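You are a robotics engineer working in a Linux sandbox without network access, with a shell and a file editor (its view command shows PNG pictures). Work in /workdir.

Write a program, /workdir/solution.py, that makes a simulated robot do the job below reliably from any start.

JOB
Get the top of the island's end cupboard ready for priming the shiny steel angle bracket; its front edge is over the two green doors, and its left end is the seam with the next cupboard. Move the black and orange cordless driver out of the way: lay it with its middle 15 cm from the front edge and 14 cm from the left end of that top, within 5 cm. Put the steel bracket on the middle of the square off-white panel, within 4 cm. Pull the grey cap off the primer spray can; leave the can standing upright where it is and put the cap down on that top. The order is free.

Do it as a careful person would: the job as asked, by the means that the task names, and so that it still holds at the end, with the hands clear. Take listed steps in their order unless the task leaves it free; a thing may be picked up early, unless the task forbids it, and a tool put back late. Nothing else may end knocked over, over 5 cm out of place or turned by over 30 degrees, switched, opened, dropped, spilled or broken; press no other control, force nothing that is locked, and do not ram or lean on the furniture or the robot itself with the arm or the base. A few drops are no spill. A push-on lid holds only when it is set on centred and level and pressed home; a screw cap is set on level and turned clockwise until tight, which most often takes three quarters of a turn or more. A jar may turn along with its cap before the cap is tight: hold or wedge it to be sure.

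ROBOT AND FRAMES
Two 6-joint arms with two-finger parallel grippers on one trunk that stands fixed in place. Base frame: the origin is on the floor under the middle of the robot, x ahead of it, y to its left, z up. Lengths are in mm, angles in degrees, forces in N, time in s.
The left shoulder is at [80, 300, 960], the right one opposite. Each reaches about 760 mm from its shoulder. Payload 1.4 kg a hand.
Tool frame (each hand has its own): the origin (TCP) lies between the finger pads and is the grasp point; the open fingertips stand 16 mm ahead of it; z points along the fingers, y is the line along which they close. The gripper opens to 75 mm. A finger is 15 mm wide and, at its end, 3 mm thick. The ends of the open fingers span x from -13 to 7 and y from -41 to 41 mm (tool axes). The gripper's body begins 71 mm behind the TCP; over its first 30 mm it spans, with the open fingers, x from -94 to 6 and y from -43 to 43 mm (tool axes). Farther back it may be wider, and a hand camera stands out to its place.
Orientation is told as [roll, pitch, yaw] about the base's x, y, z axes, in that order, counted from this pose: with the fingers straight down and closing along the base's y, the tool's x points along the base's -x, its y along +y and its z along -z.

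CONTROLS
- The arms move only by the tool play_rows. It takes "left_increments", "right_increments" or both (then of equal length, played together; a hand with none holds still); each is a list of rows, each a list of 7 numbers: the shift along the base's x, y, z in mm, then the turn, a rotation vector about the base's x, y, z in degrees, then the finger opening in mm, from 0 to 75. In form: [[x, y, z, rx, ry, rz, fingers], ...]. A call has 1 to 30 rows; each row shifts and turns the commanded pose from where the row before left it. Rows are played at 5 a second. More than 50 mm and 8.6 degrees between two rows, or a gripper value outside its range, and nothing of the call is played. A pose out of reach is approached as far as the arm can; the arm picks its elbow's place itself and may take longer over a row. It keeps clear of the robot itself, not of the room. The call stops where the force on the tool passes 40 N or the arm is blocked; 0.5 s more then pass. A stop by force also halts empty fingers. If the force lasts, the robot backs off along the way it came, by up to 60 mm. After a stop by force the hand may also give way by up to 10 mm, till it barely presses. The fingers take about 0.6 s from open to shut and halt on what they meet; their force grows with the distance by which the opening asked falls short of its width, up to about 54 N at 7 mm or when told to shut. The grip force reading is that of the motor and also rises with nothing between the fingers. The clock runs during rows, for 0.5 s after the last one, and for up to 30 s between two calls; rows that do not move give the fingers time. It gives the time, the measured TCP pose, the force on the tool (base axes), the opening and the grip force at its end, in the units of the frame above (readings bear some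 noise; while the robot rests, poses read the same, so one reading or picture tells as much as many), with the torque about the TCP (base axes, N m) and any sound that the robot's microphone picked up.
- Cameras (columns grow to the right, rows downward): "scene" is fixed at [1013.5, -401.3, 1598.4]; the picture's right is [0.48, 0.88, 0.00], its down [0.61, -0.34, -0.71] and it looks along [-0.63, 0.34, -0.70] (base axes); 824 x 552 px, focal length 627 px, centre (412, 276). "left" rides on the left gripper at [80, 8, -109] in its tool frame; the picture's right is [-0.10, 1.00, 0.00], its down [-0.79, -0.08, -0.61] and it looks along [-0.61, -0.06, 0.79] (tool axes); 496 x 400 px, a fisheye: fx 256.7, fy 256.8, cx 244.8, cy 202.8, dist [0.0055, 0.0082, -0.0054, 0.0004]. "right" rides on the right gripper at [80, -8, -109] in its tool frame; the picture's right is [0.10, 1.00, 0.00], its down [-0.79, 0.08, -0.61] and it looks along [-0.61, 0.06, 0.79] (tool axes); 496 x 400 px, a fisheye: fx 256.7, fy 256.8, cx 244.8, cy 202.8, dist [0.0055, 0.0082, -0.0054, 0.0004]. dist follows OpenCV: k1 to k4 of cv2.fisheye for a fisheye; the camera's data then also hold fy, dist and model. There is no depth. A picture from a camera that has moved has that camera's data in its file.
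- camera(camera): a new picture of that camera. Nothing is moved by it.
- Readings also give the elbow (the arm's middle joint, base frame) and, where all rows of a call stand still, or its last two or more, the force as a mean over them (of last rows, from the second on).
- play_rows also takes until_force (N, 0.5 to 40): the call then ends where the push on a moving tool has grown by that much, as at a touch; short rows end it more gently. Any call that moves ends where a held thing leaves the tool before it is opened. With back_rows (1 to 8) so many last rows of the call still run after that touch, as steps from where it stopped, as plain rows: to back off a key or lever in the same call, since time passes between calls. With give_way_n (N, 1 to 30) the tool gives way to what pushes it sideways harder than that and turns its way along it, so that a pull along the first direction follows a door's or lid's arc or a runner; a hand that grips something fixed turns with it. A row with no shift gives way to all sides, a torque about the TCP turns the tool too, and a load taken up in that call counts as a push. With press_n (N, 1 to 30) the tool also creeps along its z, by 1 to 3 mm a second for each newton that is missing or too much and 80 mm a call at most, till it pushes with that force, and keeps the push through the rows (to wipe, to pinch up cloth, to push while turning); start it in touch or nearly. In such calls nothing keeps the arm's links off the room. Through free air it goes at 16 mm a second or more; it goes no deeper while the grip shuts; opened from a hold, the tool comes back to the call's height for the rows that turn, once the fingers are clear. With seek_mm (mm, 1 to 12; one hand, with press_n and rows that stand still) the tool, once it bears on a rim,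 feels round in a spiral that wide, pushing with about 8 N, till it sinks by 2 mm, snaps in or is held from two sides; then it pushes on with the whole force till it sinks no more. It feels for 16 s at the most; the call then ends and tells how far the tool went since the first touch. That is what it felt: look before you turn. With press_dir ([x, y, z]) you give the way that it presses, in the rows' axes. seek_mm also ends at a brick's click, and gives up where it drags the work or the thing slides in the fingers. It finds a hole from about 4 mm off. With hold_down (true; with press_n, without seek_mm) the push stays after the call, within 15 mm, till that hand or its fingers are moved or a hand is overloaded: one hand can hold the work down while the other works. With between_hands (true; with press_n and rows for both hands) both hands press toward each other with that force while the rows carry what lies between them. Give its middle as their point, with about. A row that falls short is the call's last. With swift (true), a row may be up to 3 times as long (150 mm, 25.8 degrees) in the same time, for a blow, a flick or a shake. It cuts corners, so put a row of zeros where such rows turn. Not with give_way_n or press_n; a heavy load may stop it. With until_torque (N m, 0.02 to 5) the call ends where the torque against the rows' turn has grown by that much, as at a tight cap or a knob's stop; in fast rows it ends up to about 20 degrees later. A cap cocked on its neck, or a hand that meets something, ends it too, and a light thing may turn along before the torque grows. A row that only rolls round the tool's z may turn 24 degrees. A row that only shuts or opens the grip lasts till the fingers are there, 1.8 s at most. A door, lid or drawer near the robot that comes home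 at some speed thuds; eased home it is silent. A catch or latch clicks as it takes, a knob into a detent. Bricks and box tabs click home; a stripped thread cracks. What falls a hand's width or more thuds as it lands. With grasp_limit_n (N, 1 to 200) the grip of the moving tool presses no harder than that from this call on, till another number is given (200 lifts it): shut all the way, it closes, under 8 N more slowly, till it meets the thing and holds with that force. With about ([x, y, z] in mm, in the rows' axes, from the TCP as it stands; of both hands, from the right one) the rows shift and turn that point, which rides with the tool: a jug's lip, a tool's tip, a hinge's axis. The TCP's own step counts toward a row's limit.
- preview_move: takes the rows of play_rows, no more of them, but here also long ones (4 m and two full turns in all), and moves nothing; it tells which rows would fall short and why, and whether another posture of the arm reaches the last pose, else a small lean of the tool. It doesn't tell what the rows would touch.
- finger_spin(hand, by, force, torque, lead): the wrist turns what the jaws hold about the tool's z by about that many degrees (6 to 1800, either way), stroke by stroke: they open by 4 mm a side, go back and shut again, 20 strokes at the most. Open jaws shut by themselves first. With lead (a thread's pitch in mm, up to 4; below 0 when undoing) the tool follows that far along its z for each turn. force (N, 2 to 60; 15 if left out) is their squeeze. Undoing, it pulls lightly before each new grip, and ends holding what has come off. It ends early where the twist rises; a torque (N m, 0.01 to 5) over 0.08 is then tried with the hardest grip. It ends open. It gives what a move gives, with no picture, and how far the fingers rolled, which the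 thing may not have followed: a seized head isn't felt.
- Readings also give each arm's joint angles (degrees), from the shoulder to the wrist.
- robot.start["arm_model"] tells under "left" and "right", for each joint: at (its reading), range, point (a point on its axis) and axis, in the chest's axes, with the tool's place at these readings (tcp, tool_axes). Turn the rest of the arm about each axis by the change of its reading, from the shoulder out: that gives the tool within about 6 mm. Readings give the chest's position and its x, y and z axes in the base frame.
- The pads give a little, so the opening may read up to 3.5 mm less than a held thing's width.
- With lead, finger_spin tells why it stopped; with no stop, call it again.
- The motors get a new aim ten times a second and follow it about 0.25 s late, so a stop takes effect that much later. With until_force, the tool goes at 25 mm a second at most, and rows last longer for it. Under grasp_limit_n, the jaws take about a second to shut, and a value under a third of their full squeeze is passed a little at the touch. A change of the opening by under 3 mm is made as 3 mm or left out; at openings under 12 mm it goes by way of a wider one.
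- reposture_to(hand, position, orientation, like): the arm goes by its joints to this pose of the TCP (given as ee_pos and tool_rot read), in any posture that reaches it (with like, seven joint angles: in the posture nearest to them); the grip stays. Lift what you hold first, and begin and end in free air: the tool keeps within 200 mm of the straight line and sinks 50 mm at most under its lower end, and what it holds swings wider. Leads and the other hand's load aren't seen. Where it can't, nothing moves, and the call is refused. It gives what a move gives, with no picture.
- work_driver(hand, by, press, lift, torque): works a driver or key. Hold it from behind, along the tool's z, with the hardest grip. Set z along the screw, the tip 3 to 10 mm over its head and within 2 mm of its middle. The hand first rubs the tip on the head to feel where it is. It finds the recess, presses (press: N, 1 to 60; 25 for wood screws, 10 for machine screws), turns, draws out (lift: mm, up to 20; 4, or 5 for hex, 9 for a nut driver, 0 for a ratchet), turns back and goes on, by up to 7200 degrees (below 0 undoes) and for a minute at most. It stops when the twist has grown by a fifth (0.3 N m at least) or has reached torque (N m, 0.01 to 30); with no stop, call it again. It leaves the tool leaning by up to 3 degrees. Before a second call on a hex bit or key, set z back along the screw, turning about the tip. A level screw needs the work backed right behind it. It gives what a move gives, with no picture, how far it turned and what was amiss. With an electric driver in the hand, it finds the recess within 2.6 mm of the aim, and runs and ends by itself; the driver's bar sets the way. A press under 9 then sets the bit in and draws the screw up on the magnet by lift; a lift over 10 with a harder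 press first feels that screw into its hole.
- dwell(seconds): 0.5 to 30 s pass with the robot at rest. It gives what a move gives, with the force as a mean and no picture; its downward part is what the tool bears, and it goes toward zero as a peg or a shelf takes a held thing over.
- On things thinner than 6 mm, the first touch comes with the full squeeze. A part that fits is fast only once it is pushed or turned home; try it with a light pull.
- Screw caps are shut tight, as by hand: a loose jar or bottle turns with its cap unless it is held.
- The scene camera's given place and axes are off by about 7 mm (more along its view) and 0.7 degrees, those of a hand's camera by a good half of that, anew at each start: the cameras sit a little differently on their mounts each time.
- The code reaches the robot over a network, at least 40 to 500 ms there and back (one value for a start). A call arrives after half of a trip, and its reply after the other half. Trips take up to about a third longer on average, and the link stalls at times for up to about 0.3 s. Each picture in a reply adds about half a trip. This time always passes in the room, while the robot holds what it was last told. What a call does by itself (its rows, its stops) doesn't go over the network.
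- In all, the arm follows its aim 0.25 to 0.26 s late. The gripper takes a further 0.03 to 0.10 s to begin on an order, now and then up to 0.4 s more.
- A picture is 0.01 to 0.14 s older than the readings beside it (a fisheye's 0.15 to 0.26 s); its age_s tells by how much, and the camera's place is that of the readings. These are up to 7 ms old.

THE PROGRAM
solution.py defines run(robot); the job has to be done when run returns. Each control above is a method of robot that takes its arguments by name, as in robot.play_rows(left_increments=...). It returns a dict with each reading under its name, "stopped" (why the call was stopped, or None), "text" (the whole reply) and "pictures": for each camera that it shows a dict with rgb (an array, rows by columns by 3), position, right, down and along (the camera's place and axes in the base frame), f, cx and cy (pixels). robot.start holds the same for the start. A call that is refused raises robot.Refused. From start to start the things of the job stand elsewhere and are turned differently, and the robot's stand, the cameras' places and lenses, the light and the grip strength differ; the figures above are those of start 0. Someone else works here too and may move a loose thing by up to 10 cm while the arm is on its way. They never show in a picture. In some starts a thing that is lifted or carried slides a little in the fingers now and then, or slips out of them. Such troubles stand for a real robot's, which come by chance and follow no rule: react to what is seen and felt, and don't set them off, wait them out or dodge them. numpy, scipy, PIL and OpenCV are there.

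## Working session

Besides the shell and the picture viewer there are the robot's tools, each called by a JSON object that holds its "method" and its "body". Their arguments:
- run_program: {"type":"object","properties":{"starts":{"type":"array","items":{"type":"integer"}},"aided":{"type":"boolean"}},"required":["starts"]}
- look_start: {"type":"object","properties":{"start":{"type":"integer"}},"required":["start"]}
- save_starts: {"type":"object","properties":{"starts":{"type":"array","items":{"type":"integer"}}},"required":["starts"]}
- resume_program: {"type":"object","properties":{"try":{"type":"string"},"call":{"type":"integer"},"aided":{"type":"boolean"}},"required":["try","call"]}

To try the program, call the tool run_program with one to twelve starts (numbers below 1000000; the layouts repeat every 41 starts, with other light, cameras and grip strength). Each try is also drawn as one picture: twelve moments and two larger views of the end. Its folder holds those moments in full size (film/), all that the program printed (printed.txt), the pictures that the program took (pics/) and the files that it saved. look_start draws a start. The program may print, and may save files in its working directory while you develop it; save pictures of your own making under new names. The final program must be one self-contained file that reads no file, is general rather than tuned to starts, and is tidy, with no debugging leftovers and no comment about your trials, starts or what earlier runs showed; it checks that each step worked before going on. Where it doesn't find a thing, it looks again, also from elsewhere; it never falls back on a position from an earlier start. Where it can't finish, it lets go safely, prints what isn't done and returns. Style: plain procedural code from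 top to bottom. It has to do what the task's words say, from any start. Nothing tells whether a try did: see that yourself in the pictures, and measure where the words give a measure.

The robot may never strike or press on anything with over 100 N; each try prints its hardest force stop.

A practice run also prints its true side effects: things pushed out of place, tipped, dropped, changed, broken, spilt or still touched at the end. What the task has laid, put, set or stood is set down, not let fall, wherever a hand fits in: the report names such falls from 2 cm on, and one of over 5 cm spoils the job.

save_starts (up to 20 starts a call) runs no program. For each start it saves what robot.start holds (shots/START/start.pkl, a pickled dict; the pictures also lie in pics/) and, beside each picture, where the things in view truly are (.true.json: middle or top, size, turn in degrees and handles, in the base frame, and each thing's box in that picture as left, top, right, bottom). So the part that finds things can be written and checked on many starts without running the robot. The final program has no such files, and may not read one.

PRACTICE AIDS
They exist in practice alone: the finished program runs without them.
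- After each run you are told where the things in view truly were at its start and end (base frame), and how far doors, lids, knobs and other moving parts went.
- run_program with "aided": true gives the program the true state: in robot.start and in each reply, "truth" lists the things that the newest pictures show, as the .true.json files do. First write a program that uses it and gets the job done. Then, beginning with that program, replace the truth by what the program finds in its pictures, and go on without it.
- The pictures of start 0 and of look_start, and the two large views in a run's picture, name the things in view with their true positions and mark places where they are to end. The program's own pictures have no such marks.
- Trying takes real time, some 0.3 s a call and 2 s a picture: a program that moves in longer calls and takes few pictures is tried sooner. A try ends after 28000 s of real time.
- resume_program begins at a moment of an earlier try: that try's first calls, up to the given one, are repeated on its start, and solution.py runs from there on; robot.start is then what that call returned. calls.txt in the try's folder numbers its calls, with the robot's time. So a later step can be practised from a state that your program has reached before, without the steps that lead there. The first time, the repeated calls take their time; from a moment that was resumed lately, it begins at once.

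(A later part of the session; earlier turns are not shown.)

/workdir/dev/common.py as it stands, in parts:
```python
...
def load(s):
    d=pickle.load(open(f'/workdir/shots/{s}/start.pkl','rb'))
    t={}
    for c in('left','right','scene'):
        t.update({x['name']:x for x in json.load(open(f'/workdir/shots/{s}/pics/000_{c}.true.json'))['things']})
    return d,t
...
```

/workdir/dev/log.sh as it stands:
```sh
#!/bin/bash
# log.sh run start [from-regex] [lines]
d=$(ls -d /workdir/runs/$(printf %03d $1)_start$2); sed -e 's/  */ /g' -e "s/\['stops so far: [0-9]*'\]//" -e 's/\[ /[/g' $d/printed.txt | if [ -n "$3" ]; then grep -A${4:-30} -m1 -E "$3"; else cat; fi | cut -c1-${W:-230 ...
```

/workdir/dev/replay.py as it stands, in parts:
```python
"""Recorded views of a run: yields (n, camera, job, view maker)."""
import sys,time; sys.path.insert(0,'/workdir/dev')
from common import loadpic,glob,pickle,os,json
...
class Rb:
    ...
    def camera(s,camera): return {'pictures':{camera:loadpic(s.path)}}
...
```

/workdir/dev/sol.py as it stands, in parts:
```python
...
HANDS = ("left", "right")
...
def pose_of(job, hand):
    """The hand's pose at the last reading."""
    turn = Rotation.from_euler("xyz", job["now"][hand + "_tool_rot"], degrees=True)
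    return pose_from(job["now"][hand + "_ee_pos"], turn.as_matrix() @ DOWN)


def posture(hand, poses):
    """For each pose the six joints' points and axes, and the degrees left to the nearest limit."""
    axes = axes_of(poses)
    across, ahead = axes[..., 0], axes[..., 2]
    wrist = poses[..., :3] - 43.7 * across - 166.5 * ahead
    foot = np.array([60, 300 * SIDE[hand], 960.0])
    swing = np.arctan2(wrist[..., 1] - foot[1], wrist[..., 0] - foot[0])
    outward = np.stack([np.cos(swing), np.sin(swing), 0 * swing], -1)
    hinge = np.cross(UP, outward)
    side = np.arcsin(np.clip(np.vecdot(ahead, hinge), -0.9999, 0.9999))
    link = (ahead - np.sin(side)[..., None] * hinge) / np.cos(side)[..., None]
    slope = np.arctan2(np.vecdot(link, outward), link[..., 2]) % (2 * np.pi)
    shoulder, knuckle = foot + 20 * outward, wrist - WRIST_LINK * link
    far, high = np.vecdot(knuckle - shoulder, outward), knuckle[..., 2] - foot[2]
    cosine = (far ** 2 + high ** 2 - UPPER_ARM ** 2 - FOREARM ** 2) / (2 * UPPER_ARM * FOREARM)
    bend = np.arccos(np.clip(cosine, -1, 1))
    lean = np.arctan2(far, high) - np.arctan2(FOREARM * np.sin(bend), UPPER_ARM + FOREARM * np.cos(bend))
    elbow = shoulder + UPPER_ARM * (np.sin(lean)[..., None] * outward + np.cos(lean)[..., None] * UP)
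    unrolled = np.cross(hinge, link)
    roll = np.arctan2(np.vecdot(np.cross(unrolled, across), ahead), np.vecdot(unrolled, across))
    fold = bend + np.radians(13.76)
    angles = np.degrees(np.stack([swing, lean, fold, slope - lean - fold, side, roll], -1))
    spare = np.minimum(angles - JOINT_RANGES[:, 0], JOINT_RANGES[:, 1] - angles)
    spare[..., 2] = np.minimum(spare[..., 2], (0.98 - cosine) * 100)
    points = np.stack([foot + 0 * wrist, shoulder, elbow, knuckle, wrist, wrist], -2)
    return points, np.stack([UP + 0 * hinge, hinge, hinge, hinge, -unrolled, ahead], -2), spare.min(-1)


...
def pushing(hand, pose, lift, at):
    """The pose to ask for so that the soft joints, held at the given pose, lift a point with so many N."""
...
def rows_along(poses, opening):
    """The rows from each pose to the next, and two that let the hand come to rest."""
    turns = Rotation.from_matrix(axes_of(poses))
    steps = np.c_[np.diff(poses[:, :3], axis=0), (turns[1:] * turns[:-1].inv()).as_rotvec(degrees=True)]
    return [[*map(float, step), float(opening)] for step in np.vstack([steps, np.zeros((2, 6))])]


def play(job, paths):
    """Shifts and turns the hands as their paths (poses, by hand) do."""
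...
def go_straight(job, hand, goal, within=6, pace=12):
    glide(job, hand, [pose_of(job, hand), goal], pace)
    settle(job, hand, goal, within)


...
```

View /workdir/runs/008_start1/film.png

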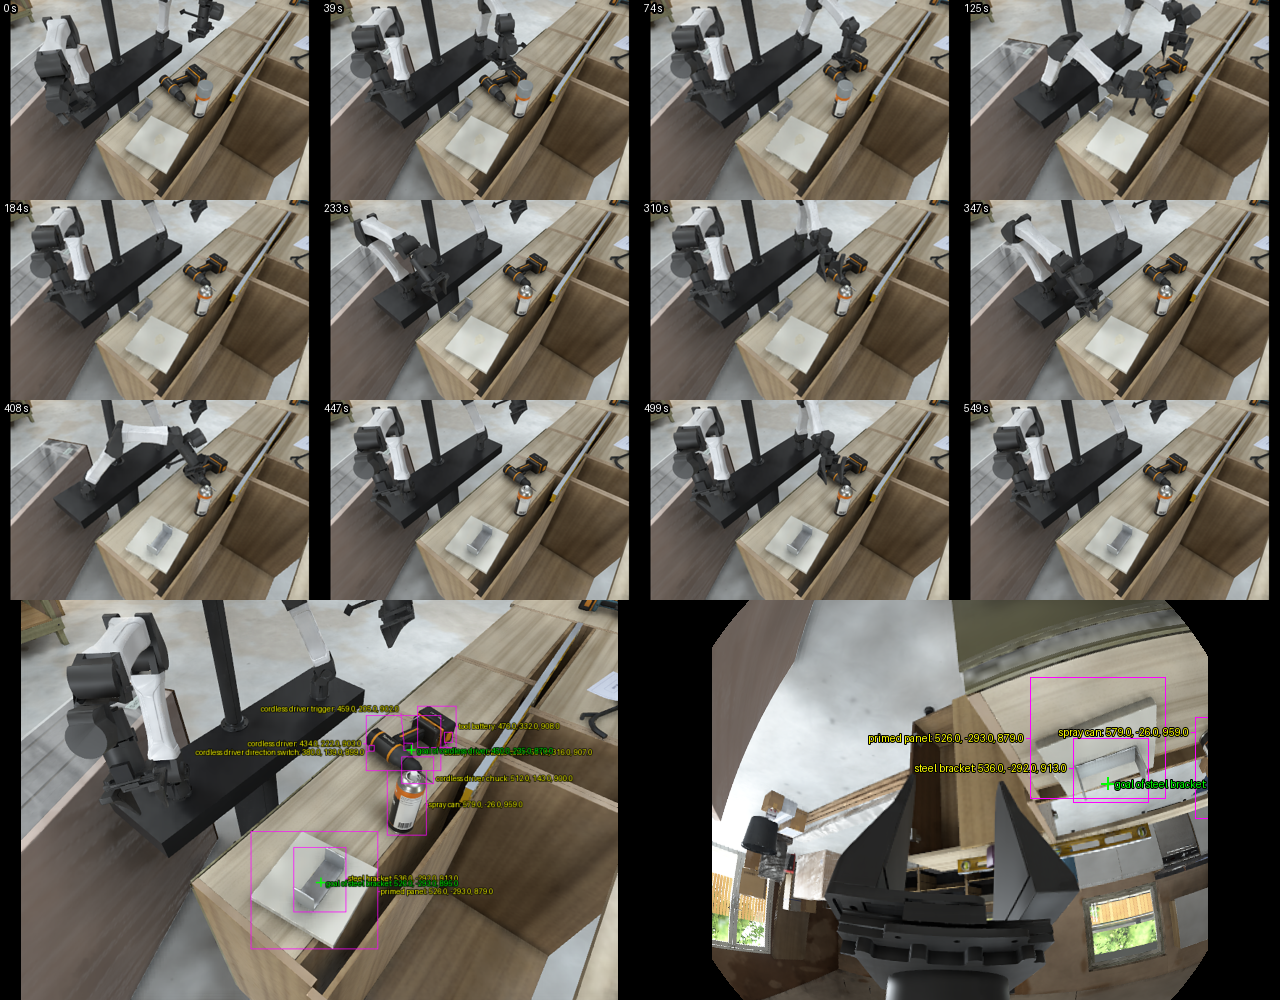

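```bash
cd /workdir && grep -E " 14[0-3]\.[0-9] s" runs/008_start2/calls.txt; for s in 2 3 4; do dev/log.sh 8 $s | grep -B2 "! play" | grep -v "^--" | cut -c1-150; done
cat > dev/exp.sh <<'EOF'
#!/bin/bash
cd /workdir; cat dev/sol.py dev/tail.py $1 > solution.py
EOF
chmod +x dev/exp.sh
cat > dev/e1.py <<'EOF'
def run(robot):
    job={"robot":robot,"now":robot.start,"opening":{"left":0,"right":0}}
    p0=pose_of(job,"left"); print(robot.start["text"])
    # holder alone, straight down with no turn
    for i in range(16):
        r=robot.play_rows(left_increments=[[0,0,-5,0,0,0,0]]*3+[[0,0,0,0,0,0,0]]*2); job["now"]=r
        print(i,-15*(i+1),pose_of(job,"left")-p0,r["left_wrist_force"],r["stopped"])
        if r["stopped"]: print(r["text"]); break
    # press mode
    for i in range(4):
        r=robot.play_rows(left_increments=[[0,0,0,0,0,0,0]]*15,press_n=28,press_dir=[0,0,-1],hold_down=True); job["now"]=r
        print("press",i,r["clock"],pose_of(job,"left")-p0,r["left_wrist_force"],r["stopped"],[l for l in r["text"].split("\n") if not l.startswith(("left_","right_","chest","clock"))])
    r=robot.dwell(seconds=1); print(r["text"])
EOF
dev/exp.sh dev/e1.py
```

```text
60 140.0 s play_rows
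61 141.5 s play_rows
62 143.3 s play_rows
[152.7| 43] l 4 [509.4 -59.1 999.9 -49.8 -1.5 -3.8] miss [20.8 -18.6 101.1 -1.6 3.6 -17.4] F [-0.7 -0.2 11.8] w 65.1 
[152.7| 43] r 4 [521.5 -52.1 1052.5 67.7 -2.7 39.5] miss [8.7 -17.2 -95.4 -3.2 7. 13.1] F [4.7 1.6 -11.9] w 65.0 
 ! play a move was stopped: stopped in row 6 (left hand): the arm was blocked; the commanded pose is now the measured one
[237.9| 54] l 4 [508.8 -70.1 996.1 -49. -1.5 -2.1] miss [21.1 -19.2 101.8 -1.4 3.5 -17.2] F [-1.5 0.3 10.5] w 65.0 
[237.9| 54] r 4 [519.9 -62.3 1054. 69.5 -3.1 39.1] miss [8.7 -17.5 -93.7 -3.1 7.3 12.4] F [3.7 0.9 -14.6] w 65.0 
 ! play a move was stopped: stopped in row 6 (left hand): the arm was blocked; the commanded pose is now the measured one
[381.9| 76] l 4 [505.3 -76.6 992.6 -60.9 -0.1 -0.6] miss [26.6 -22.4 114. -2.5 8.4 -18.5] F [-1.3 0.7 13.5] w 65.4 
[381.9| 76] r 4 [518.3 -73.8 1055.3 69.8 -3.6 39.3] miss [12.5 -19.9 -107. -3.7 8.5 14.2] F [12.9 2.2 -12.3] w 65.0 
 ! play a move was stopped: stopped in row 6 (left hand): the arm was blocked; the commanded pose is now the measured one
[471.4| 86] l 4 [504.6 -87.2 996.3 -61.6 0. -1.3] miss [25.2 -21.9 115.5 -2. 8.3 -18.4] F [-1.9 1. 13.6] w 65.2 
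[471.4| 86] r 4 [517.7 -82.8 1049.9 70.7 -2.7 39.5] miss [11.9 -20.9 -105.2 -3.5 8.1 14.4] F [1.3 -0.2 -18.6] w 65.0 
 ! play a move was stopped: stopped in row 6 (left hand): the arm was blocked; the commanded pose is now the measured one
[255.1| 60] l 4 [570.6 6.7 979.5 -28.7 -0.9 1.4] miss [21.4 -14.8 88.1 -0.2 -0.9 -15.1] F [-2.5 1.1 9.7] w 65.0 
[255.1| 60] r 4 [569.6 8. 1051.7 79.4 -1. 16.8] miss [17.6 -5.9 -94.7 -4.4 9.4 8.8] F [-3.7 -1.5 -15.9] w 64.5 
 ! play a move was stopped: stopped in row 6 (left hand): the arm was blocked; the commanded pose is now the measured one
[169.1| 47] l 4 [524.5 -126. 982.8 -59.9 2. 2.7] miss [17.7 -19. 93.4 -0.5 4.7 -14.1] F [-2.1 2.4 10.5] w 65.1 
[169.1| 47] r 4 [527.2 -124.8 1050.6 70. -0.7 30.8] miss [9. -17.5 -76.2 -4.2 6.9 9.9] F [5.4 -0.8 -10.4] w 64.8 
 ! play a move was stopped: stopped in row 6 (left hand): the arm was blocked; the commanded pose is now the measured one
[263.6| 61] l 4 [527.3 -134.3 983.1 -60.7 2.3 2.2] miss [17.9 -18.6 95.1 -0.4 5.1 -14.1] F [-2.3 1.4 10.6] w 65.1 
[263.6| 61] r 4 [529.7 -134.3 1049.1 69.7 -0.9 31.6] miss [8.7 -18.4 -76. -4. 6.5 10.1] F [-0.8 -0.1 -15. ] w 64.8 
 ! play a move was stopped: stopped in row 6 (left hand): the arm was blocked; the commanded pose is now the measured one
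```

```bash
cd /workdir && cat > dev/t_block.py <<'EOF'
import re,sys; sys.path.insert(0,'/workdir/dev')
import numpy as np, inspect, sol
from sol import *
np.set_printoptions(precision=1,suppress=True,linewidth=200)
src=inspect.getsource(posture).replace('def posture','def angles_of').replace('    spare = np.minimum(angles','    return angles\n    spare = np.minimum(angles'); exec(src)
for s in (1,2,3,4):
    L=open(f'/workdir/runs/008_start{s}/printed.txt').read().split('\n')
    for i,l in enumerate(L):
        stop='! play' in l; pop='heard: pop' in l and ' l 4 ' in l
        if stop or pop:
            for k in ((i-2,i-1) if stop else (i,i+1)):
                m=re.findall(r'\[([^\]]*)\]',L[k]); h='left' if ' l 4 ' in L[k] else 'right'
                p=np.array(m[1].split(),float); miss=np.array(m[2].split(),float)
                if miss[2]<0 and not stop: continue
                n=round(abs(miss[2])/16.5); a=angles_of(h,p)
                print(s,'STOP' if stop else 'pop ',h,'holder' if miss[2]>0 else 'puller','now',a,'ok',angles_of(h,p-miss)-a,'next',angles_of(h,p-miss*(n+1)/n)-a if stop else '')
EOF
python dev/t_block.py
```

```text
1 STOP left puller now [-21.   47.   48.2  25.1 -55.8  30.4] ok [ 0.  -7.  -3.  -8.2 -8.  -3.4] next [ 0.1 -7.  -4.9 -9.4 -9.3 -4.6]
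1 STOP right holder now [ 20.1  31.1 102.6 -33.5  29.3  -9. ] ok [-0.1  4.1  3.3 10.  -2.7 -1.9] next [-0.2  5.4  3.2 11.8 -3.  -2.2]
2 STOP left holder now [-33.9  28.5 116.  -58.4 -15.7  -2.6] ok [ 0.2  3.2  3.7 11.1  0.5  1.1] next [ 0.2  4.3  3.6 13.   0.5  1.2]
2 STOP right puller now [ 20.7  30.1  59.9  49.2  33.  -35.8] ok [ 0.1 -6.1 -3.7 -4.7  6.8  1. ] next [ 0.1 -6.5 -5.1 -5.4  8.1  1.4]
2 STOP left holder now [-35.6  29.1 114.  -55.3 -13.4  -2. ] ok [ 0.3  3.6  3.5 10.5  0.2  0.4] next [ 0.3  4.8  3.5 12.3  0.1  0.5]
2 STOP right puller now [ 19.2  29.4  60.7  50.3  35.1 -38.8] ok [ 0.2 -5.6 -4.5 -3.8  6.7  1. ] next [ 0.2 -6.  -6.  -4.4  8.   1.3]
2 STOP left holder now [-32.4  31.1 109.9 -51.6 -28.5  -0.4] ok [ 0.1  4.2  4.  12.4  1.1  1. ] next [ 0.2  5.5  3.8 14.3  1.   1.2]
2 STOP right puller now [ 17.9  28.2  62.   51.   35.7 -40.6] ok [ 0.1 -6.5 -5.1 -4.3  8.3  1.1] next [ 0.1 -6.9 -6.9 -4.9  9.9  1.5]
2 STOP left holder now [-33.3  32.  108.2 -51.6 -28.3  -0.7] ok [ 0.2  4.5  3.9 12.3  0.6  1.2] next [ 0.3  5.7  3.7 14.2  0.4  1.4]
2 STOP right puller now [ 16.6  28.6  62.2  52.4  37.4 -42.5] ok [ 0.1 -6.9 -4.1 -5.1  8.8  2.1] next [ 0.1 -7.3 -5.6 -6.  10.4  2.7]
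3 STOP left holder now [-30.2  30.4 112.3 -51.3   1.5  -0.9] ok [ 0.2  3.3  2.7  9.2 -0.   0.5] next [ 0.2  4.4  2.6 11.1  0.   0.6]
3 STOP right puller now [ 18.8  41.2  57.7  22.4  56.2 -27.9] ok [-0.1 -5.8 -2.8 -5.5  6.3  2. ] next [-0.1 -6.1 -4.1 -6.5  7.5  2.7]
4 STOP left holder now [-36.8  38.5  95.8 -41.4 -23.    3.1] ok [0.3 3.6 3.2 8.5 0.4 1.2] next [ 0.3  4.7  3.1 10.1  0.3  1.5]
4 STOP right puller now [  8.4  25.2  71.2  44.6  48.8 -43.8] ok [ 0.3 -5.  -2.8 -3.8  7.4  1.3] next [ 0.3 -5.5 -3.8 -4.8  9.   1.8]
4 STOP left holder now [-37.1  40.2  93.4 -41.2 -23.4   3.3] ok [0.2 3.7 3.3 8.4 0.3 1. ] next [ 0.3  4.8  3.2 10.   0.2  1.2]
4 STOP right puller now [  7.3  25.9  70.   46.6  48.7 -45.4] ok [ 0.3 -5.  -2.7 -3.9  7.6  1.7] next [ 0.3 -5.6 -3.6 -4.9  9.3  2.4]
4 pop  left holder now [-29.6  61.6  51.1 -11.2 -70.6  13.7] ok [0.1 5.8 4.5 7.6 3.9 2.9] next 
```

{"method": "resume_program", "body": {"try": "008_start2", "call": 61}}

```text
start 2: the program ran to its end; ended at 169 s after 12 calls; force stops 1, the hardest at 42 N; side effects: spray paint is still touched; spray paint/cap is still touched; picture: runs/009_start2/film.png
truly, at the start (base frame, mm): cordless driver middle [389.0, 105.0, 903.0], turned -18.0 degrees; island end cupboard top top [450.0, 7.0, 870.0], turned -90.0 degrees; steel bracket middle [343.0, -102.0, 895.0], turned 102.0 degrees; primed panel middle [513.0, -225.0, 879.0], turned -169.0 degrees; spray can middle [522.0, -49.0, 959.0], turned 89.0 degrees; tool battery middle [437.0, 213.0, 908.0], turned -18.0 degrees; battery one release catch middle [491.0, 193.0, 907.0], turned to -0.0 degrees (shut 0.0, open 12.0); cordless driver trigger middle [413.0, 87.0, 902.0], slid to -0.0 (shut 0.0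, open 9.0); cordless driver direction switch middle [329.0, 26.0, 899.0], slid to 0.0 (shut 0.0, open 14.0); cordless driver chuck middle [462.0, 22.0, 900.0], turned to 0.0 degrees (shut 0.0, open 360.0); lid middle [522.0, -49.0, 1043.0], turned 89.0 degrees
truly, at the end (base frame, mm): cordless driver middle [438.0, 265.0, 903.0], turned -13.0 degrees; island end cupboard top top [450.0, 7.0, 870.0], turned -90.0 degrees; steel bracket middle [343.0, -102.0, 895.0], turned 102.0 degrees; primed panel middle [513.0, -225.0, 879.0], turned -169.0 degrees; spray can middle [532.0, -52.0, 976.0], turned 87.0 degrees; lid middle [529.0, -50.0, 1059.0], turned 88.0 degrees; cordless driver chuck middle [519.0, 188.0, 900.0], turned to -0.4 degrees (shut 0.0, open 360.0); cordless driver direction switch middle [386.0, 181.0, 899.0], slid to 0.0 (shut 0.0, open 14.0); cordless driver trigger middle [464.0, 249.0, 902.0], slid to -0.0 (shut 0.0, open 9.0); tool battery middle [476.0, 377.0, 908.0], turned -13.0 degrees
truly, parts that move: battery one release catch turns from 0 (shut) to 12 (open) degrees: -0 at the start, -0 to -0 on the way, -0 at the end; cordless driver trigger slides from 0 (shut) to 9 (open) mm: -0 at the start, -0 to -0 on the way, -0 at the end; cordless driver direction switch slides from 0 (shut) to 14 (open) mm: 0 at the start, 0 to 0 on the way, 0 at the end; cordless driver chuck turns from 0 (shut) to 360 (open) degrees: 0 at the start, -0.4 to 0 on the way, -0.4 at the end; island inner door turns from 0 (shut) to 100 (open) degrees: 0 at the start, 0 to 0 on the way, 0 at the end
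59.1, 1004.5]
left_tool_rot: [-179.8, -80.5, 130.2]
left_wrist_force: [0.0, -0.3, 3.7]
left_torque: [0.21, 0.25, -0.11]
left_width: 65.0
left_gripper_force: 55.4
left_joint angles: [33.6, 32.0, 0.0, 116.2, -68.1, 74.3, 2.7]
left_elbow: [193.1, 211.0, 1183.9]
right_ee_pos: [527.7, -53.1, 1048.2]
right_tool_rot: [-4.0, -51.1, 69.6]
right_wrist_force: [0.1, 0.0, 0.5]
right_torque: [-0.03, 0.12, -0.02]
right_width: 65.0
right_gripper_force: 55.3
right_joint angles: [20.3, 30.5, 0.0, 60.8, 47.0, 57.1, -34.6]
right_elbow: [204.1, -247.1, 1187.0]
left joints allow a turn about the tool's z of: [120.0, -110.0]
chest position: [0.0, -0.2, 960.0]
chest axes: [[1.0, -0.0001, 0.0], [0.0001, 1.0, 0.0001], [0.0, -0.0001, 1.0]]
stops so far: 1, the hardest at 42 N
stopped in row 2 (left hand): the force on the tool passed its limit at 42 N (the readings are from after the stop); the commanded pose is now the measured one
press 0 156.3 [  4.4  -3.6   3.4  -0.6   0.2 -12.7] [-16.1, 12.0, 26.5] None ["left joints allow a turn about the tool's z of: [120.0, -110.0]", 'stops so far: 1, the hardest at 42 N']
press 1 160.0 [  4.7  -3.2   7.2  -0.7   0.4 -15.1] [-17.9, 13.1, 28.2] None ["left joints allow a turn about the tool's z of: [110.0, -110.0]", 'stops so far: 1, the hardest at 42 N']
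press 2 163.7 [  4.7  -2.7   9.2  -0.6   0.5 -16.4] [-17.7, 13.3, 27.9] None ["left joints allow a turn about the tool's z of: [110.0, -110.0]", 'stops so far: 1, the hardest at 42 N']
press 3 167.4 [  4.9  -2.4  10.3  -0.7   0.5 -17.2] [-18.1, 14.0, 28.9] None ["left joints allow a turn about the tool's z of: [100.0, -110.0]", 'stops so far: 1, the hardest at 42 N']
clock: 169.1
left_ee_pos: [515.9, -56.2, 1015.1]
left_tool_rot: [179.1, -71.6, 131.2]
left_wrist_force: [-17.6, 14.1, 28.4]
left_mean force: [-17.98, 14.27, 28.41]
left_still pressing with: 28
left_torque: [4.75, 4.8, 0.62]
left_width: 65.0
left_gripper_force: 54.5
left_joint angles: [33.2, 36.7, 0.0, 116.5, -82.3, 74.3, 5.1]
left_elbow: [209.0, 203.1, 1172.1]
right_ee_pos: [529.8, -50.6, 1063.1]
right_tool_rot: [-7.2, -52.8, 72.5]
right_wrist_force: [-0.9, -0.8, 3.5]
right_mean force: [-1.72, -0.55, 3.22]
right_torque: [-0.34, 0.0, -0.22]
right_width: 65.0
right_gripper_force: 55.4
right_joint angles: [20.4, 29.5, 0.0, 60.2, 46.0, 56.9, -34.7]
right_elbow: [201.3, -248.1, 1190.0]
chest position: [-0.8, 0.2, 959.9]
chest axes: [[1.0, 0.0, 0.0009], [0.0, 1.0, -0.0003], [-0.0009, 0.0003, 1.0]]
stops so far: 1, the hardest at 42 N
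```

```bash
cd /workdir && grep -E "^[0-9]+ -" runs/009_start2/printed.txt; head -8 runs/009_start2/printed.txt
```

```text
0 -15 [ 1.4 -1.9 -1.1 -0.2  0.  -1.7] [-3.3, 3.4, 5.3] None
1 -30 [ 2.5 -4.  -1.5 -0.4  0.  -4.1] [-2.0, 3.2, 5.5] None
2 -45 [ 3.3 -4.5 -2.  -0.4  0.1 -6.5] [-3.6, 3.0, 6.2] None
3 -60 [ 3.4 -4.9 -3.1 -0.4  0.2 -8.2] [-5.3, 4.4, 12.9] None
4 -75 [ 3.5 -4.9 -4.6 -0.3  0.2 -8.2] [-12.5, 8.9, 22.6] None
5 -90 [  3.9  -5.7 -11.4  -0.4  -0.1  -7.8] [-18.9, 13.5, 31.3] None
6 -105 [ 3.9 -5.2  0.  -0.6  0.2 -8.5] [0.0, -0.3, 3.7] stopped in row 2 (left hand): the force on the tool passed its limit at 42 N (the readings are from after the stop); the commanded pose is now the measured one
clock: 141.5
left_ee_pos: [511.0, -53.9, 1004.5]
left_tool_rot: [-169.3, -89.0, 120.3]
left_wrist_force: [-2.8, 2.5, 1.8]
left_mean force: [-2.68, 2.08, 1.33]
left_torque: [0.13, 0.07, -0.03]
left_width: 65.1
left_gripper_force: 55.3
```

View /workdir/runs/009_start2/film.png

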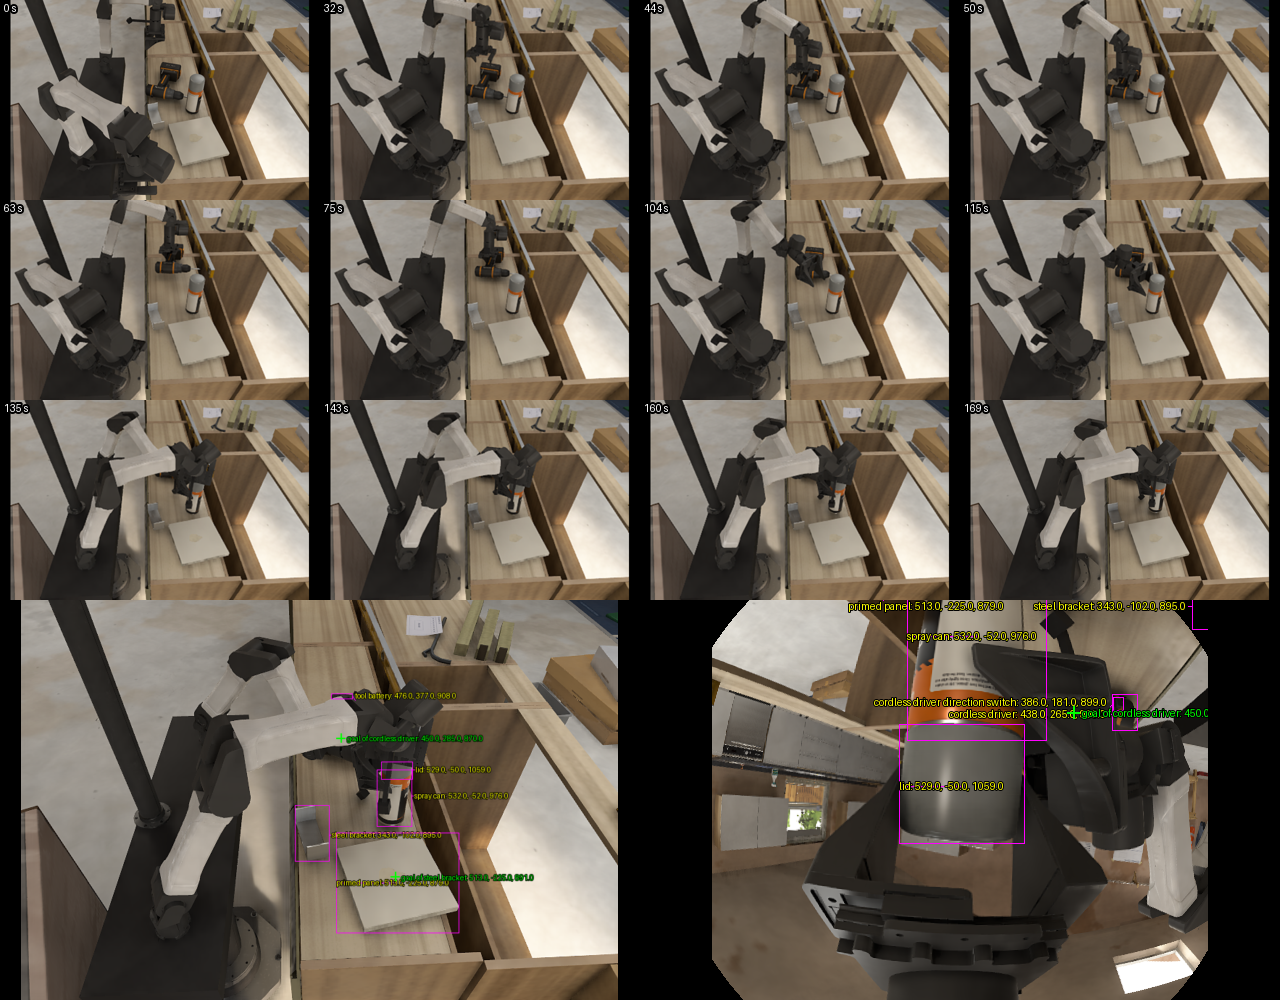

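```bash
cd /workdir && cat > dev/e1.py <<'EOF'
def run(robot):
    job={"robot":robot,"now":robot.start,"opening":{"left":0,"right":0}}
    axis=np.array([522,-49,870.]); H="left"
    def go(forces,tag,p0,**k):
        rows=rows_along(np.array([pushing(H,p0,-f,axis) for f in forces]),0)[:-2]
        r=robot.play_rows(left_increments=rows,**k); job["now"]=r
        print(tag,r["clock"],pose_of(job,H)-p0,"asked",pushing(H,p0,-forces[-1],axis)-p0,r["left_wrist_force"],r["stopped"]); return r["stopped"]
    p0=pose_of(job,H)
    go(np.linspace(0,30,31),"slow ramp",p0)
    go_straight(job,H,p0,3); p0=pose_of(job,H)
    if not go(np.linspace(0,12,11),"to 12",p0):
        if not go(np.r_[12,16,20,24,24,20,16,12],"peak 24",p0):
            if not go(np.r_[12,16,20,24,24,24,24,24,24,24,24,24,24,24],"stay 24",p0): go(np.linspace(24,0,12),"back",p0)
    go_straight(job,H,p0,3); p0=pose_of(job,H)
    go(np.linspace(0,12,11),"to 12",p0)
    f0=12
    for f in (16,20,24,28):
        poses=np.array([pushing(H,p0,-x,axis) for x in np.r_[np.linspace(f0,f,11),[f]*4]]); poses[:,2]=poses[0,2]; f0=f
        r=robot.play_rows(left_increments=rows_along(poses,0),press_n=f,press_dir=[0,0,-1],hold_down=True); job["now"]=r
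        print("press",f,r["clock"],pose_of(job,H)-p0,r["left_wrist_force"],r["left_torque"],r["stopped"])
        if r["stopped"]: break
    r=robot.camera(camera="scene")
    r=robot.dwell(seconds=2); job["now"]=r; print("dwell",pose_of(job,H)-p0,r["left_mean force"])
    r=robot.play_rows(left_increments=[[0,0,0,0,0,0,0]]*5); job["now"]=r; print("zero rows",pose_of(job,H)-p0,r["left_mean force"],r["stopped"])
    r=robot.play_rows(left_increments=[[0,0,1,0,0,0,0]]+[[0,0,0,0,0,0,0]]*4); job["now"]=r; print("1 up",pose_of(job,H)-p0,r["left_mean force"],r["stopped"])
EOF
dev/exp.sh dev/e1.py
```

```text
(no output)
```

{"method": "resume_program", "body": {"try": "008_start2", "call": 61}}

```text
start 2: the program ran to its end; ended at 174 s after 14 calls; force stops 0; side effects: spray paint is still touched; spray paint/cap is still touched; picture: runs/010_start2/film.png
truly, at the start (base frame, mm): cordless driver middle [389.0, 105.0, 903.0], turned -18.0 degrees; island end cupboard top top [450.0, 7.0, 870.0], turned -90.0 degrees; steel bracket middle [343.0, -102.0, 895.0], turned 102.0 degrees; primed panel middle [513.0, -225.0, 879.0], turned -169.0 degrees; spray can middle [522.0, -49.0, 959.0], turned 89.0 degrees; tool battery middle [437.0, 213.0, 908.0], turned -18.0 degrees; battery one release catch middle [491.0, 193.0, 907.0], turned to -0.0 degrees (shut 0.0, open 12.0); cordless driver trigger middle [413.0, 87.0, 902.0], slid to -0.0 (shut 0.0, open 9.0); cordless driver direction switch middle [329.0, 26.0, 899.0], slid to 0.0 (shut 0.0, open 14.0); cordless driver chuck middle [462.0, 22.0, 900.0], turned to 0.0 degrees (shut 0.0, open 360.0); lid middle [522.0, -49.0, 1043.0], turned 89.0 degrees
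truly, at the end (base frame, mm): cordless driver middle [438.0, 265.0, 903.0], turned -13.0 degrees; island end cupboard top top [450.0, 7.0, 870.0], turned -90.0 degrees; steel bracket middle [343.0, -102.0, 895.0], turned 102.0 degrees; primed panel middle [513.0, -225.0, 879.0], turned -169.0 degrees; spray can middle [523.0, -51.0, 959.0], turned 88.0 degrees; lid middle [523.0, -51.0, 1043.0], turned 88.0 degrees; cordless driver direction switch middle [386.0, 181.0, 899.0], slid to 0.0 (shut 0.0, open 14.0); tool battery middle [476.0, 377.0, 908.0], turned -13.0 degrees
truly, parts that move: battery one release catch turns from 0 (shut) to 12 (open) degrees: -0 at the start, -0 to -0 on the way, -0 at the end; cordless driver trigger slides from 0 (shut) to 9 (open) mm: -0 at the start, -0 to -0 on the way, -0 at the end; cordless driver direction switch slides from 0 (shut) to 14 (open) mm: 0 at the start, 0 to 0 on the way, 0 at the end; cordless driver chuck turns from 0 (shut) to 360 (open) degrees: 0 at the start, 0 to 0 on the way, 0 at the end
slow ramp 148.6 [-3.   1.9 -1.   0.3 -0.2 -8. ] asked [ -67.5   42.9 -209.9    3.2   -9.7   31.1] [-4.9, 3.8, 3.1] stopped in row 30 (left hand): the arm was blocked; the commanded pose is now the measured one
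[150.3|  0]    l 3 [ 513.3  -58.7 1004.3  -49.7   -0.4   -1.3] miss [ 2.3 -4.8 -0.2 -0.7 -0.2 -0.4] F [-2.7  2.4 -0. ] w 65.0 ['stops so far: 1']
[151.6|  0]    l 1 [ 513.2  -57.1 1004.6  -49.3   -0.3   -1.1] miss [ 2.2 -3.2  0.1 -0.3 -0.1 -0.1] F [ 6.  -4.3  0.1] w 65.0 ['stops so far: 1']
[152.9|  0]    l 1 [ 511.5  -54.1 1004.6  -48.8   -0.4   -0.8] miss [ 0.5 -0.2  0.1  0.2 -0.2  0.2] F [ 5.9 -3.8  0.1] w 65.0 ['stops so far: 1']
to 12 155.6 [-1.1  0.8 -5.5 -0.1 -0.4 -0.6] asked [-17.4  10.8 -89.7   0.5  -4.   12.3] [-3.9, 2.1, 13.3] None
peak 24 158.2 [-0.1 -2.1 -0.3 -0.3 -0.  -4.3] asked [-17.4  10.8 -89.7   0.5  -4.   12.3] [-0.3, 0.6, 0.5] stopped in row 7 (left hand): the arm was blocked; the commanded pose is now the measured one
[159.7|  0]    l 2 [ 512.2  -56.6 1005.   -49.1   -0.3   -2.1] miss [ 0.7 -2.5  0.4 -0.3  0.1 -1.3] F [ 0.2  0.2 -0.3] w 65.0 ['stops so far: 2']
[160.9|  0]    l 1 [ 511.5  -54.7 1005.   -48.8   -0.4   -1. ] miss [ 0.  -0.6  0.4 -0.  -0.1 -0.2] F [ 1.9 -1.3 -0. ] w 65.0 ['stops so far: 2']
to 12 163.6 [-1.3  0.1 -5.  -0.  -0.5 -0.4] asked [-17.2  10.7 -89.7   0.6  -4.   12.3] [0.1, -1.0, 10.7] None
press 16 168.0 [-0.3 -0.7 -1.  -0.1  0.  -3.7] [0.9, -0.5, 2.7] [0.1, 0.06, -0.02] stopped in row 16 (left hand): the arm was blocked; the commanded pose is now the measured one
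dwell [-0.2 -0.7 -0.9 -0.1  0.  -3.7] [-1.07, 0.62, 0.92]
zero rows [-0.2 -0.7 -0.9 -0.1  0.  -3.7] [-1.05, 0.7, 1.07] None
1 up [-0.4 -1.  -0.8 -0.1  0.  -3.7] [-0.84, 0.88, 0.41] None
```

```bash
cd /workdir && cat > dev/e1.py <<'EOF'
def run(robot):
    job={"robot":robot,"now":robot.start,"opening":{"left":0,"right":0}}
    axis=np.array([522,-49,870.]); log=[]
    p0={h:pose_of(job,h) for h in HANDS}; cur=dict(p0); rng=np.random.default_rng(1)
    def keep(): log.append((dict(cur),{k:v for k,v in job["now"].items() if k not in("pictures","text")}))
    keep()
    for i,f in enumerate([3,6,9,6,3,0,4,8,8,8,8,4,4,4,0]):
        new={h:pushing(h,p0[h],f*(-1 if h=="left" else 0.8),axis)+(rng.normal(size=6)*[4,4,4,2,2,2] if 6<i<14 else 0) for h in HANDS}
        play(job,{h:np.linspace(cur[h],new[h],4) for h in HANDS}); cur=new; keep()
    _pk.dump(log,open("log.pkl","wb"))
EOF
dev/exp.sh dev/e1.py
```

```text
(no output)
```

{"method": "resume_program", "body": {"try": "008_start2", "call": 61}}

```text
start 2: the program ran to its end; ended at 167 s after 15 calls; force stops 0; side effects: spray paint is still touched; spray paint/cap is still touched; picture: runs/011_start2/film.png
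truly, at the start (base frame, mm): cordless driver middle [389.0, 105.0, 903.0], turned -18.0 degrees; island end cupboard top top [450.0, 7.0, 870.0], turned -90.0 degrees; steel bracket middle [343.0, -102.0, 895.0], turned 102.0 degrees; primed panel middle [513.0, -225.0, 879.0], turned -169.0 degrees; spray can middle [522.0, -49.0, 959.0], turned 89.0 degrees; tool battery middle [437.0, 213.0, 908.0], turned -18.0 degrees; battery one release catch middle [491.0, 193.0, 907.0], turned to -0.0 degrees (shut 0.0, open 12.0); cordless driver trigger middle [413.0, 87.0, 902.0], slid to -0.0 (shut 0.0, open 9.0); cordless driver direction switch middle [329.0, 26.0, 899.0], slid to 0.0 (shut 0.0, open 14.0); cordless driver chuck middle [462.0, 22.0, 900.0], turned to 0.0 degrees (shut 0.0, open 360.0); lid middle [522.0, -49.0, 1043.0], turned 89.0 degrees
truly, at the end (base frame, mm): cordless driver middle [438.0, 265.0, 903.0], turned -13.0 degrees; island end cupboard top top [450.0, 7.0, 870.0], turned -90.0 degrees; steel bracket middle [343.0, -102.0, 895.0], turned 102.0 degrees; primed panel middle [513.0, -225.0, 879.0], turned -169.0 degrees; spray can middle [524.0, -51.0, 959.0], turned 88.0 degrees; lid middle [525.0, -51.0, 1043.0], turned 88.0 degrees; tool battery middle [476.0, 377.0, 908.0], turned -13.0 degrees
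truly, parts that move: battery one release catch turns from 0 (shut) to 12 (open) degrees: -0 at the start, -0 to -0 on the way, -0 at the end; cordless driver trigger slides from 0 (shut) to 9 (open) mm: -0 at the start, -0 to -0 on the way, -0 at the end; cordless driver direction switch slides from 0 (shut) to 14 (open) mm: 0 at the start, 0 to 0 on the way, 0 at the end; cordless driver chuck turns from 0 (shut) to 360 (open) degrees: 0 at the start, 0 to 0 on the way, 0 at the end
-1.2] F [ 0.3  0.1 -0.3] w 65.1 
[151.6|  0]    r 3 [ 524.5  -49.6 1047.5   67.1   -1.8   39.1] miss [ 1.9 -2.   0.3 -0.7 -0.   0.2] F [ 4.1 -0.6  4.4] w 65.0 
[153.2|  0]    l 3 [ 512.2  -56.4 1003.6  -49.2   -0.5   -2.1] miss [ 5.5 -5.1 29.6 -0.3  1.  -5.3] F [ 2.  -0.2  3.7] w 65.1 
[153.2|  0]    r 3 [ 524.5  -49.6 1048.3   67.2   -1.8   39. ] miss [  1.9  -4.8 -16.5  -1.2   1.4   2.4] F [3.1 0.1 0.3] w 65.0 
[154.9|  0]    l 3 [ 512.2  -53.4 1001.8  -50.5   -0.5   -1.9] miss [  9.9  -8.9  56.4   0.9   0.7 -10.1] F [-2.7  0.1  5. ] w 65.1 
[154.9|  0]    r 3 [ 523.5  -48.3 1049.    67.8   -1.8   39.5] miss [  3.6  -8.3 -35.1  -1.8   2.8   4. ] F [ -8.4  -3.2 -12.4] w 65.0 
[156.6|  0]    l 3 [ 508.8  -56.7 1002.3  -48.5   -1.7   -3.3] miss [10.8 -8.3 60.1 -1.   1.2 -9.9] F [1.9 0.4 8.1] w 65.1 
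[156.6|  0]    r 3 [ 522.5  -48.6 1049.4   68.4   -1.8   40.6] miss [  3.6  -5.3 -33.3   0.    0.3   4.2] F [ -7.7  -2.8 -10.7] w 65.0 
[158.3|  0]    l 3 [ 509.7  -58.  1003.2  -47.4   -2.3   -3.1] miss [ 19.6  -2.7  59.8   2.3   0.2 -10.8] F [2.1 0.1 4.9] w 65.1 
[158.3|  0]    r 3 [ 526.9  -51.4 1049.3   71.8   -1.    40.9] miss [ -3.6  -4.6 -31.8  -1.3   2.4   5.2] F [-10.   -0.7  -9.2] w 65.0 
[160.0|  0]    l 3 [ 509.   -60.  1001.7  -49.2   -0.6   -3.7] miss [10.1 -5.7 56.9 -0.7  4.7 -9.6] F [-4.9  4.1  7. ] w 65.1 
[160.0|  0]    r 3 [ 522.   -53.4 1049.1   68.4   -2.2   38.4] miss [  0.2  -7.3 -33.1  -0.8   2.4   5.1] F [9.3 1.9 1.6] w 65.0 
[161.7|  0]    l 3 [ 511.6  -56.4 1003.2  -50.2   -0.1   -3.4] miss [ 2.5 -8.6 27.9  0.4 -0.  -5.5] F [-1.9  0.   1.1] w 65.1 
[161.7|  0]    r 3 [ 522.8  -52.3 1048.3   67.8   -2.2   38.6] miss [ -3.4  -3.2 -20.2  -0.6   3.5   2.7] F [-3.  -2.  -3.9] w 65.0 
[163.4|  0]    l 3 [ 512.7  -55.  1003.   -50.6   -0.6   -3.4] miss [ 5.7 -4.8 32.9  0.5  0.6 -5.5] F [-1.  -0.6  4.8] w 65.1 
[163.4|  0]    r 3 [ 524.   -50.  1047.7   67.8   -1.6   39. ] miss [  0.4  -8.2 -10.5  -1.2  -0.8   3. ] F [-9.3 -3.4 -4.7] w 65.0 
[165.1|  0]    l 3 [ 507.9  -55.6 1004.2  -48.8    0.3   -5.1] miss [ 4.4 -7.3 29.1 -1.6  2.6 -5.2] F [ 3.9 -1.5  3.3] w 65.1 
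[165.1|  0]    r 3 [ 519.1  -49.9 1049.2   68.    -3.6   37.3] miss [ -3.1  -3.3 -18.7  -0.8   2.8   3.1] F [8.9 1.4 4.5] w 65.0 
[166.8|  0]    l 3 [ 512.3  -55.2 1005.3  -48.9   -0.7   -2.4] miss [ 1.3 -1.3  0.8  0.1 -0.5 -1.4] F [-1.8  1.6  0. ] w 65.0 
[166.8|  0]    r 3 [ 524.1  -48.7 1047.6   67.4   -1.8   38.6] miss [ 1.5 -1.1  0.4 -0.4  0.  -0.3] F [-5.2 -3.2 -0.1] w 65.0
```

```bash
cd /workdir && cat > dev/t_k.py <<'EOF'
import re,sys,pickle; sys.path.insert(0,'/workdir/dev')
import numpy as np, inspect, sol
from sol import *
np.set_printoptions(precision=2,suppress=True,linewidth=200)
src=inspect.getsource(posture).replace('def posture','def angles_of').replace('    spare = np.minimum(angles','    return angles\n    spare = np.minimum(angles'); exec(src)
log=pickle.load(open('runs/011_start2/log.pkl','rb'))
for h in HANDS:
    E=[];T=[]
    for cur,now in log:
        p=pose_of({'now':now},h); pts,ax,_=posture(h,p)
        F=np.array(now[h+'_mean force']); M=np.array(now[h+'_torque'])
        T.append(-(np.cross(ax,(p[:3]-pts)/1000)@F+ax@M)); E.append(np.radians(angles_of(h,cur[h])-angles_of(h,p)))
    E=np.array(E);T=np.array(T)
    print(h,[ (round(np.polyfit(E[:,j],T[:,j],1)[0],1),round(np.corrcoef(E[:,j],T[:,j])[0,1],2)) for j in range(6)])
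    print(np.c_[np.degrees(E[:,1:5]),T[:,1:5]][:7])
EOF
python dev/t_k.py | sed 's/np.float64//g'
```

```text
left [((70.0), (0.78)), ((78.8), (0.97)), ((68.4), (0.92)), ((9.3), (0.75)), ((2.0), (0.21)), ((9.0), (0.97))]
[[ 0.    0.    0.    0.    0.75 -0.2   0.05  0.14]
 [ 1.04  0.84  1.26 -0.04  2.83  1.18  0.75  0.13]
 [ 1.67  1.71  3.56  0.02  3.57  2.04  1.09 -0.03]
 [ 2.22  2.43  6.42  0.31  4.86  3.13  1.7   0.08]
 [ 1.15  1.59  5.13  0.08  2.2   0.84  0.77  0.07]
 [ 0.08  0.77  3.86  0.24  0.85  0.08  0.36  0.16]
 [-0.98  0.27  1.95  0.35  0.2   0.27  0.3   0.01]]
right [((100.3), (0.46)), ((74.7), (0.58)), ((120.3), (0.86)), ((-30.4), (-0.36)), ((5.3), (0.39)), ((6.3), (0.43))]
[[ 0.    0.    0.    0.    1.2   0.09 -0.5  -0.24]
 [-0.79 -0.61 -0.43  0.82  0.53  0.99  0.71  0.14]
 [-1.66 -1.15 -0.85  1.64 -1.33 -1.29 -0.59  0.13]
 [-2.5  -1.55 -1.47  2.59 -2.9  -2.72 -1.21  0.2 ]
 [-1.78 -0.76 -1.21  1.88 -1.94 -2.49 -1.55 -0.01]
 [-0.92 -0.25 -0.64  1.19  0.29 -0.22 -0.4  -0.1 ]
 [-0.17  0.4  -0.16  0.47  1.71  1.94  1.07  0.16]]
```

```bash
cd /workdir && W=200 dev/log.sh 8 3 "plan right" 22; dev/log.sh 8 1 | grep -E "survey|bracket" | cut -c1-260 | sed -n '8,22p'
```

```text
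[86.1| 29] plan right [-0. -3.9 108.8 90. 0. 12. ] left [-0.2 0.9 176.3 -80. 0. 18. ]
[86.1| 29] TAKE right can [-0. -3.9 108.8 90. 0. 12. ]
[86.1| 29] route right [340.3 -324.8 1044.7 10.2 0.1 47.5] [455.7 -210.5 1028.7 50.1 0.1 29.8] [571. -96.2 1012.7 90. 0. 12. ] {}
[96.4| 29] r 33 [569.9 -98.9 1012.7 89.3 -0. 12. ] miss [-1.1 -2.7 0. -0.7 -0. -0. ] F [-2.7 0.6 -0.4] w 75.0 
 low scene look 13 panel [501.7 -180.3 870. 4.2 0. 0. ] 0.56
 hand look 14 can [569.6 24.9 860.2 2.2 -9.3 1.8] [-1.4 14.5 -9.8 2.2 -9.3 1.8] 0.80
[101.0| 31] r 10 [577.2 -39.3 987.8 92. -3. 2.7] miss [5.1 0.3 5.9 -0.1 -0.8 -0.1] F [0.6 -0.4 2.1] w 75.0 
[102.4| 31] r 2 [574.9 -39.8 985.3 92. -3.5 2.2] miss [2.8 -0.2 3.4 -0.1 -1.3 -0.6] F [6.9 0.1 2.7] w 75.0 
[103.6| 31] r 1 [572.5 -39.2 984.4 92.2 -4.3 2.6] miss [0.4 0.4 2.5 0.1 -2.2 -0.2] F [0.6 0. 2.1] w 75.0 
[104.7| 31] r 1 [571.6 -39.5 984.1 92.2 -3.2 2.8] miss [-0.5 0.1 2.2 0.1 -1. -0. ] F [-3.7 -0.2 1.9] w 75.0 
 low scene look 15 panel [501.6 -180.1 870. 4.3 0. 0. ] 0.64
 hand look 16 can [571.4 32.6 874. 3.9 -9.8 1.5] [1.8 7.7 13.8 1.7 -0.5 -0.3] 0.83
cap: the right hand does not see the can where it should be
[109.0| 32] r 9 [566.3 -114.7 986.1 91.9 1.9 3.7] miss [-8.3 9.6 -14.1 -0.2 5.1 1. ] F [-9.3 1. 0.7] w 75.0 ['right hand out of reach, approached as far as the arm can: row 9 (row 9: joint 4, 5 at its
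[109.0| 32] route right [452.5 -223.1 1010.7 51.3 1.3 24.2] [338.8 -331.6 1035.4 10.6 0.6 44.6] [225. -440. 1060. -30. -0. 65.] {'reach': 14, 'top': 21, 'panel': 3}
[117.2| 32] r 33 [228. -440.1 1054.1 -29.8 0.2 64.6] miss [3. -0.1 -5.9 0.2 0.2 -0.4] F [-1.2 2.4 -3.8] w 75.0 
[117.2| 33] survey 17 scene {'top': [304.0, 426.0, 870.0, 0.0], 'can': [571.0, 10.0, 870.0, 0.0], 'panel': [501.0, -183.0, 870.0, 4.0], 'bracket': [341.0, -187.0, 870.0, 75.0], 'driver': [438.0, 273.0
[117.2| 34] plan right [-0. -3.9 108.8 90. 0. 12. ] left [-0.2 0.9 176.3 -80. 0. 18. ]
[117.2| 34] TAKE right can [-0. -3.9 108.8 90. 0. 12. ]
[117.2| 34] route right [342.3 -325.5 1040.3 10.1 0.1 47.1] [456.7 -210.9 1026.5 50.1 0.1 29.5] [571. -96.3 1012.7 90. 0. 12. ] {}
[127.2| 34] r 33 [571.2 -101.4 1016.3 89.5 -0. 12.5] miss [0.2 -5.1 3.6 -0.5 -0. 0.5] F [-8.5 2. -2. ] w 75.0 
 low scene look 18 panel [501.2 -182.7 870. 3.7 -0. 0. ] 0.55
 hand look 19 can [568.9 24. 858.7 1.6 -9.6 1.8] [-2.1 13.7 -11.3 1.6 -9.6 1.8] 0.79
[223.9| 46] survey 29 left {'top': [302.0, 374.0, 870.0, 0.0], 'can': [589.0, -62.0, 870.0, -0.0], 'panel': [529.0, -294.0, 870.0, 8.0], 'bracket': [357.0, -212.0, 870.0, 92.0], 'driver': [436.0, 223.0, 870.0, -15.0]} missing []
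[228.6| 46] TAKE right bracket [-58.5 0. 32. -90. 0. 50. ]
bracket: no longer at its place: can
[237.7| 50] survey 31 scene {'top': [302.0, 374.0, 870.0, 0.0], 'can': [589.0, -62.0, 870.0, -0.0], 'panel': [529.0, -294.0, 870.0, 8.0], 'bracket': [357.0, -212.0, 870.0, 92.0], 'driver': [436.0, 223.0, 870.0, -15.0]} missing ['c
[244.8| 51] survey 32 left {'top': [302.0, 374.0, 870.0, 0.0], 'can': [587.0, -61.0, 870.0, -0.0], 'panel': [529.0, -294.0, 870.0, 8.0], 'bracket': [357.0, -212.0, 870.0, 92.0], 'driver': [436.0, 223.0, 870.0, -15.0]} missing []
[249.6| 51] TAKE right bracket [-58.5 0. 32. -90. 0. 50. ]
bracket: no longer at its place: can
[258.5| 55] survey 34 scene {'top': [302.0, 374.0, 870.0, 0.0], 'can': [587.0, -61.0, 870.0, -0.0], 'panel': [529.0, -294.0, 870.0, 8.0], 'bracket': [357.0, -212.0, 870.0, 92.0], 'driver': [436.0, 223.0, 870.0, -15.0]} missing ['c
[265.7| 55] survey 35 left {'top': [302.0, 374.0, 870.0, 0.0], 'can': [588.0, -60.0, 870.0, -0.0], 'panel': [529.0, -294.0, 870.0, 8.0], 'bracket': [357.0, -212.0, 870.0, 92.0], 'driver': [436.0, 223.0, 870.0, -15.0]} missing []
[290.4| 59] survey 37 scene {'top': [302.0, 374.0, 870.0, 0.0], 'can': [588.0, -60.0, 870.0, -0.0], 'panel': [529.0, -294.0, 870.0, 8.0], 'bracket': [357.0, -212.0, 870.0, 92.0], 'driver': [436.0, 223.0, 870.0, -15.0]} missing ['c
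[297.4| 60] survey 38 left {'top': [302.0, 374.0, 870.0, 0.0], 'can': [586.0, -59.0, 870.0, -0.0], 'panel': [529.0, -294.0, 870.0, 8.0], 'bracket': [357.0, -212.0, 870.0, 92.0], 'driver': [436.0, 223.0, 870.0, -15.0]} missing []
[322.4| 66] survey 41 scene {'top': [302.0, 374.0, 870.0, 0.0], 'can': [586.0, -59.0, 870.0, -0.0], 'panel': [529.0, -294.0, 870.0, 8.0], 'bracket': [357.0, -212.0, 870.0, 92.0], 'driver': [436.0, 223.0, 870.0, -15.0]} missing ['c
[329.3| 66] survey 42 left {'top': [302.0, 374.0, 870.0, 0.0], 'can': [589.0, -63.0, 870.0, -0.0], 'panel': [529.0, -294.0, 870.0, 8.0], 'bracket': [357.0, -212.0, 870.0, 92.0], 'driver': [436.0, 223.0, 870.0, -15.0]} missing []
[334.0| 66] TAKE right bracket [-58.5 0. 32. -90. 0. 50. ]
 hand look 44 bracket [363.1 -208.2 871. 96.6 4.9 -1.4] [6.1 3.3 1. 4.4 4.9 -1.4] 0.84
```

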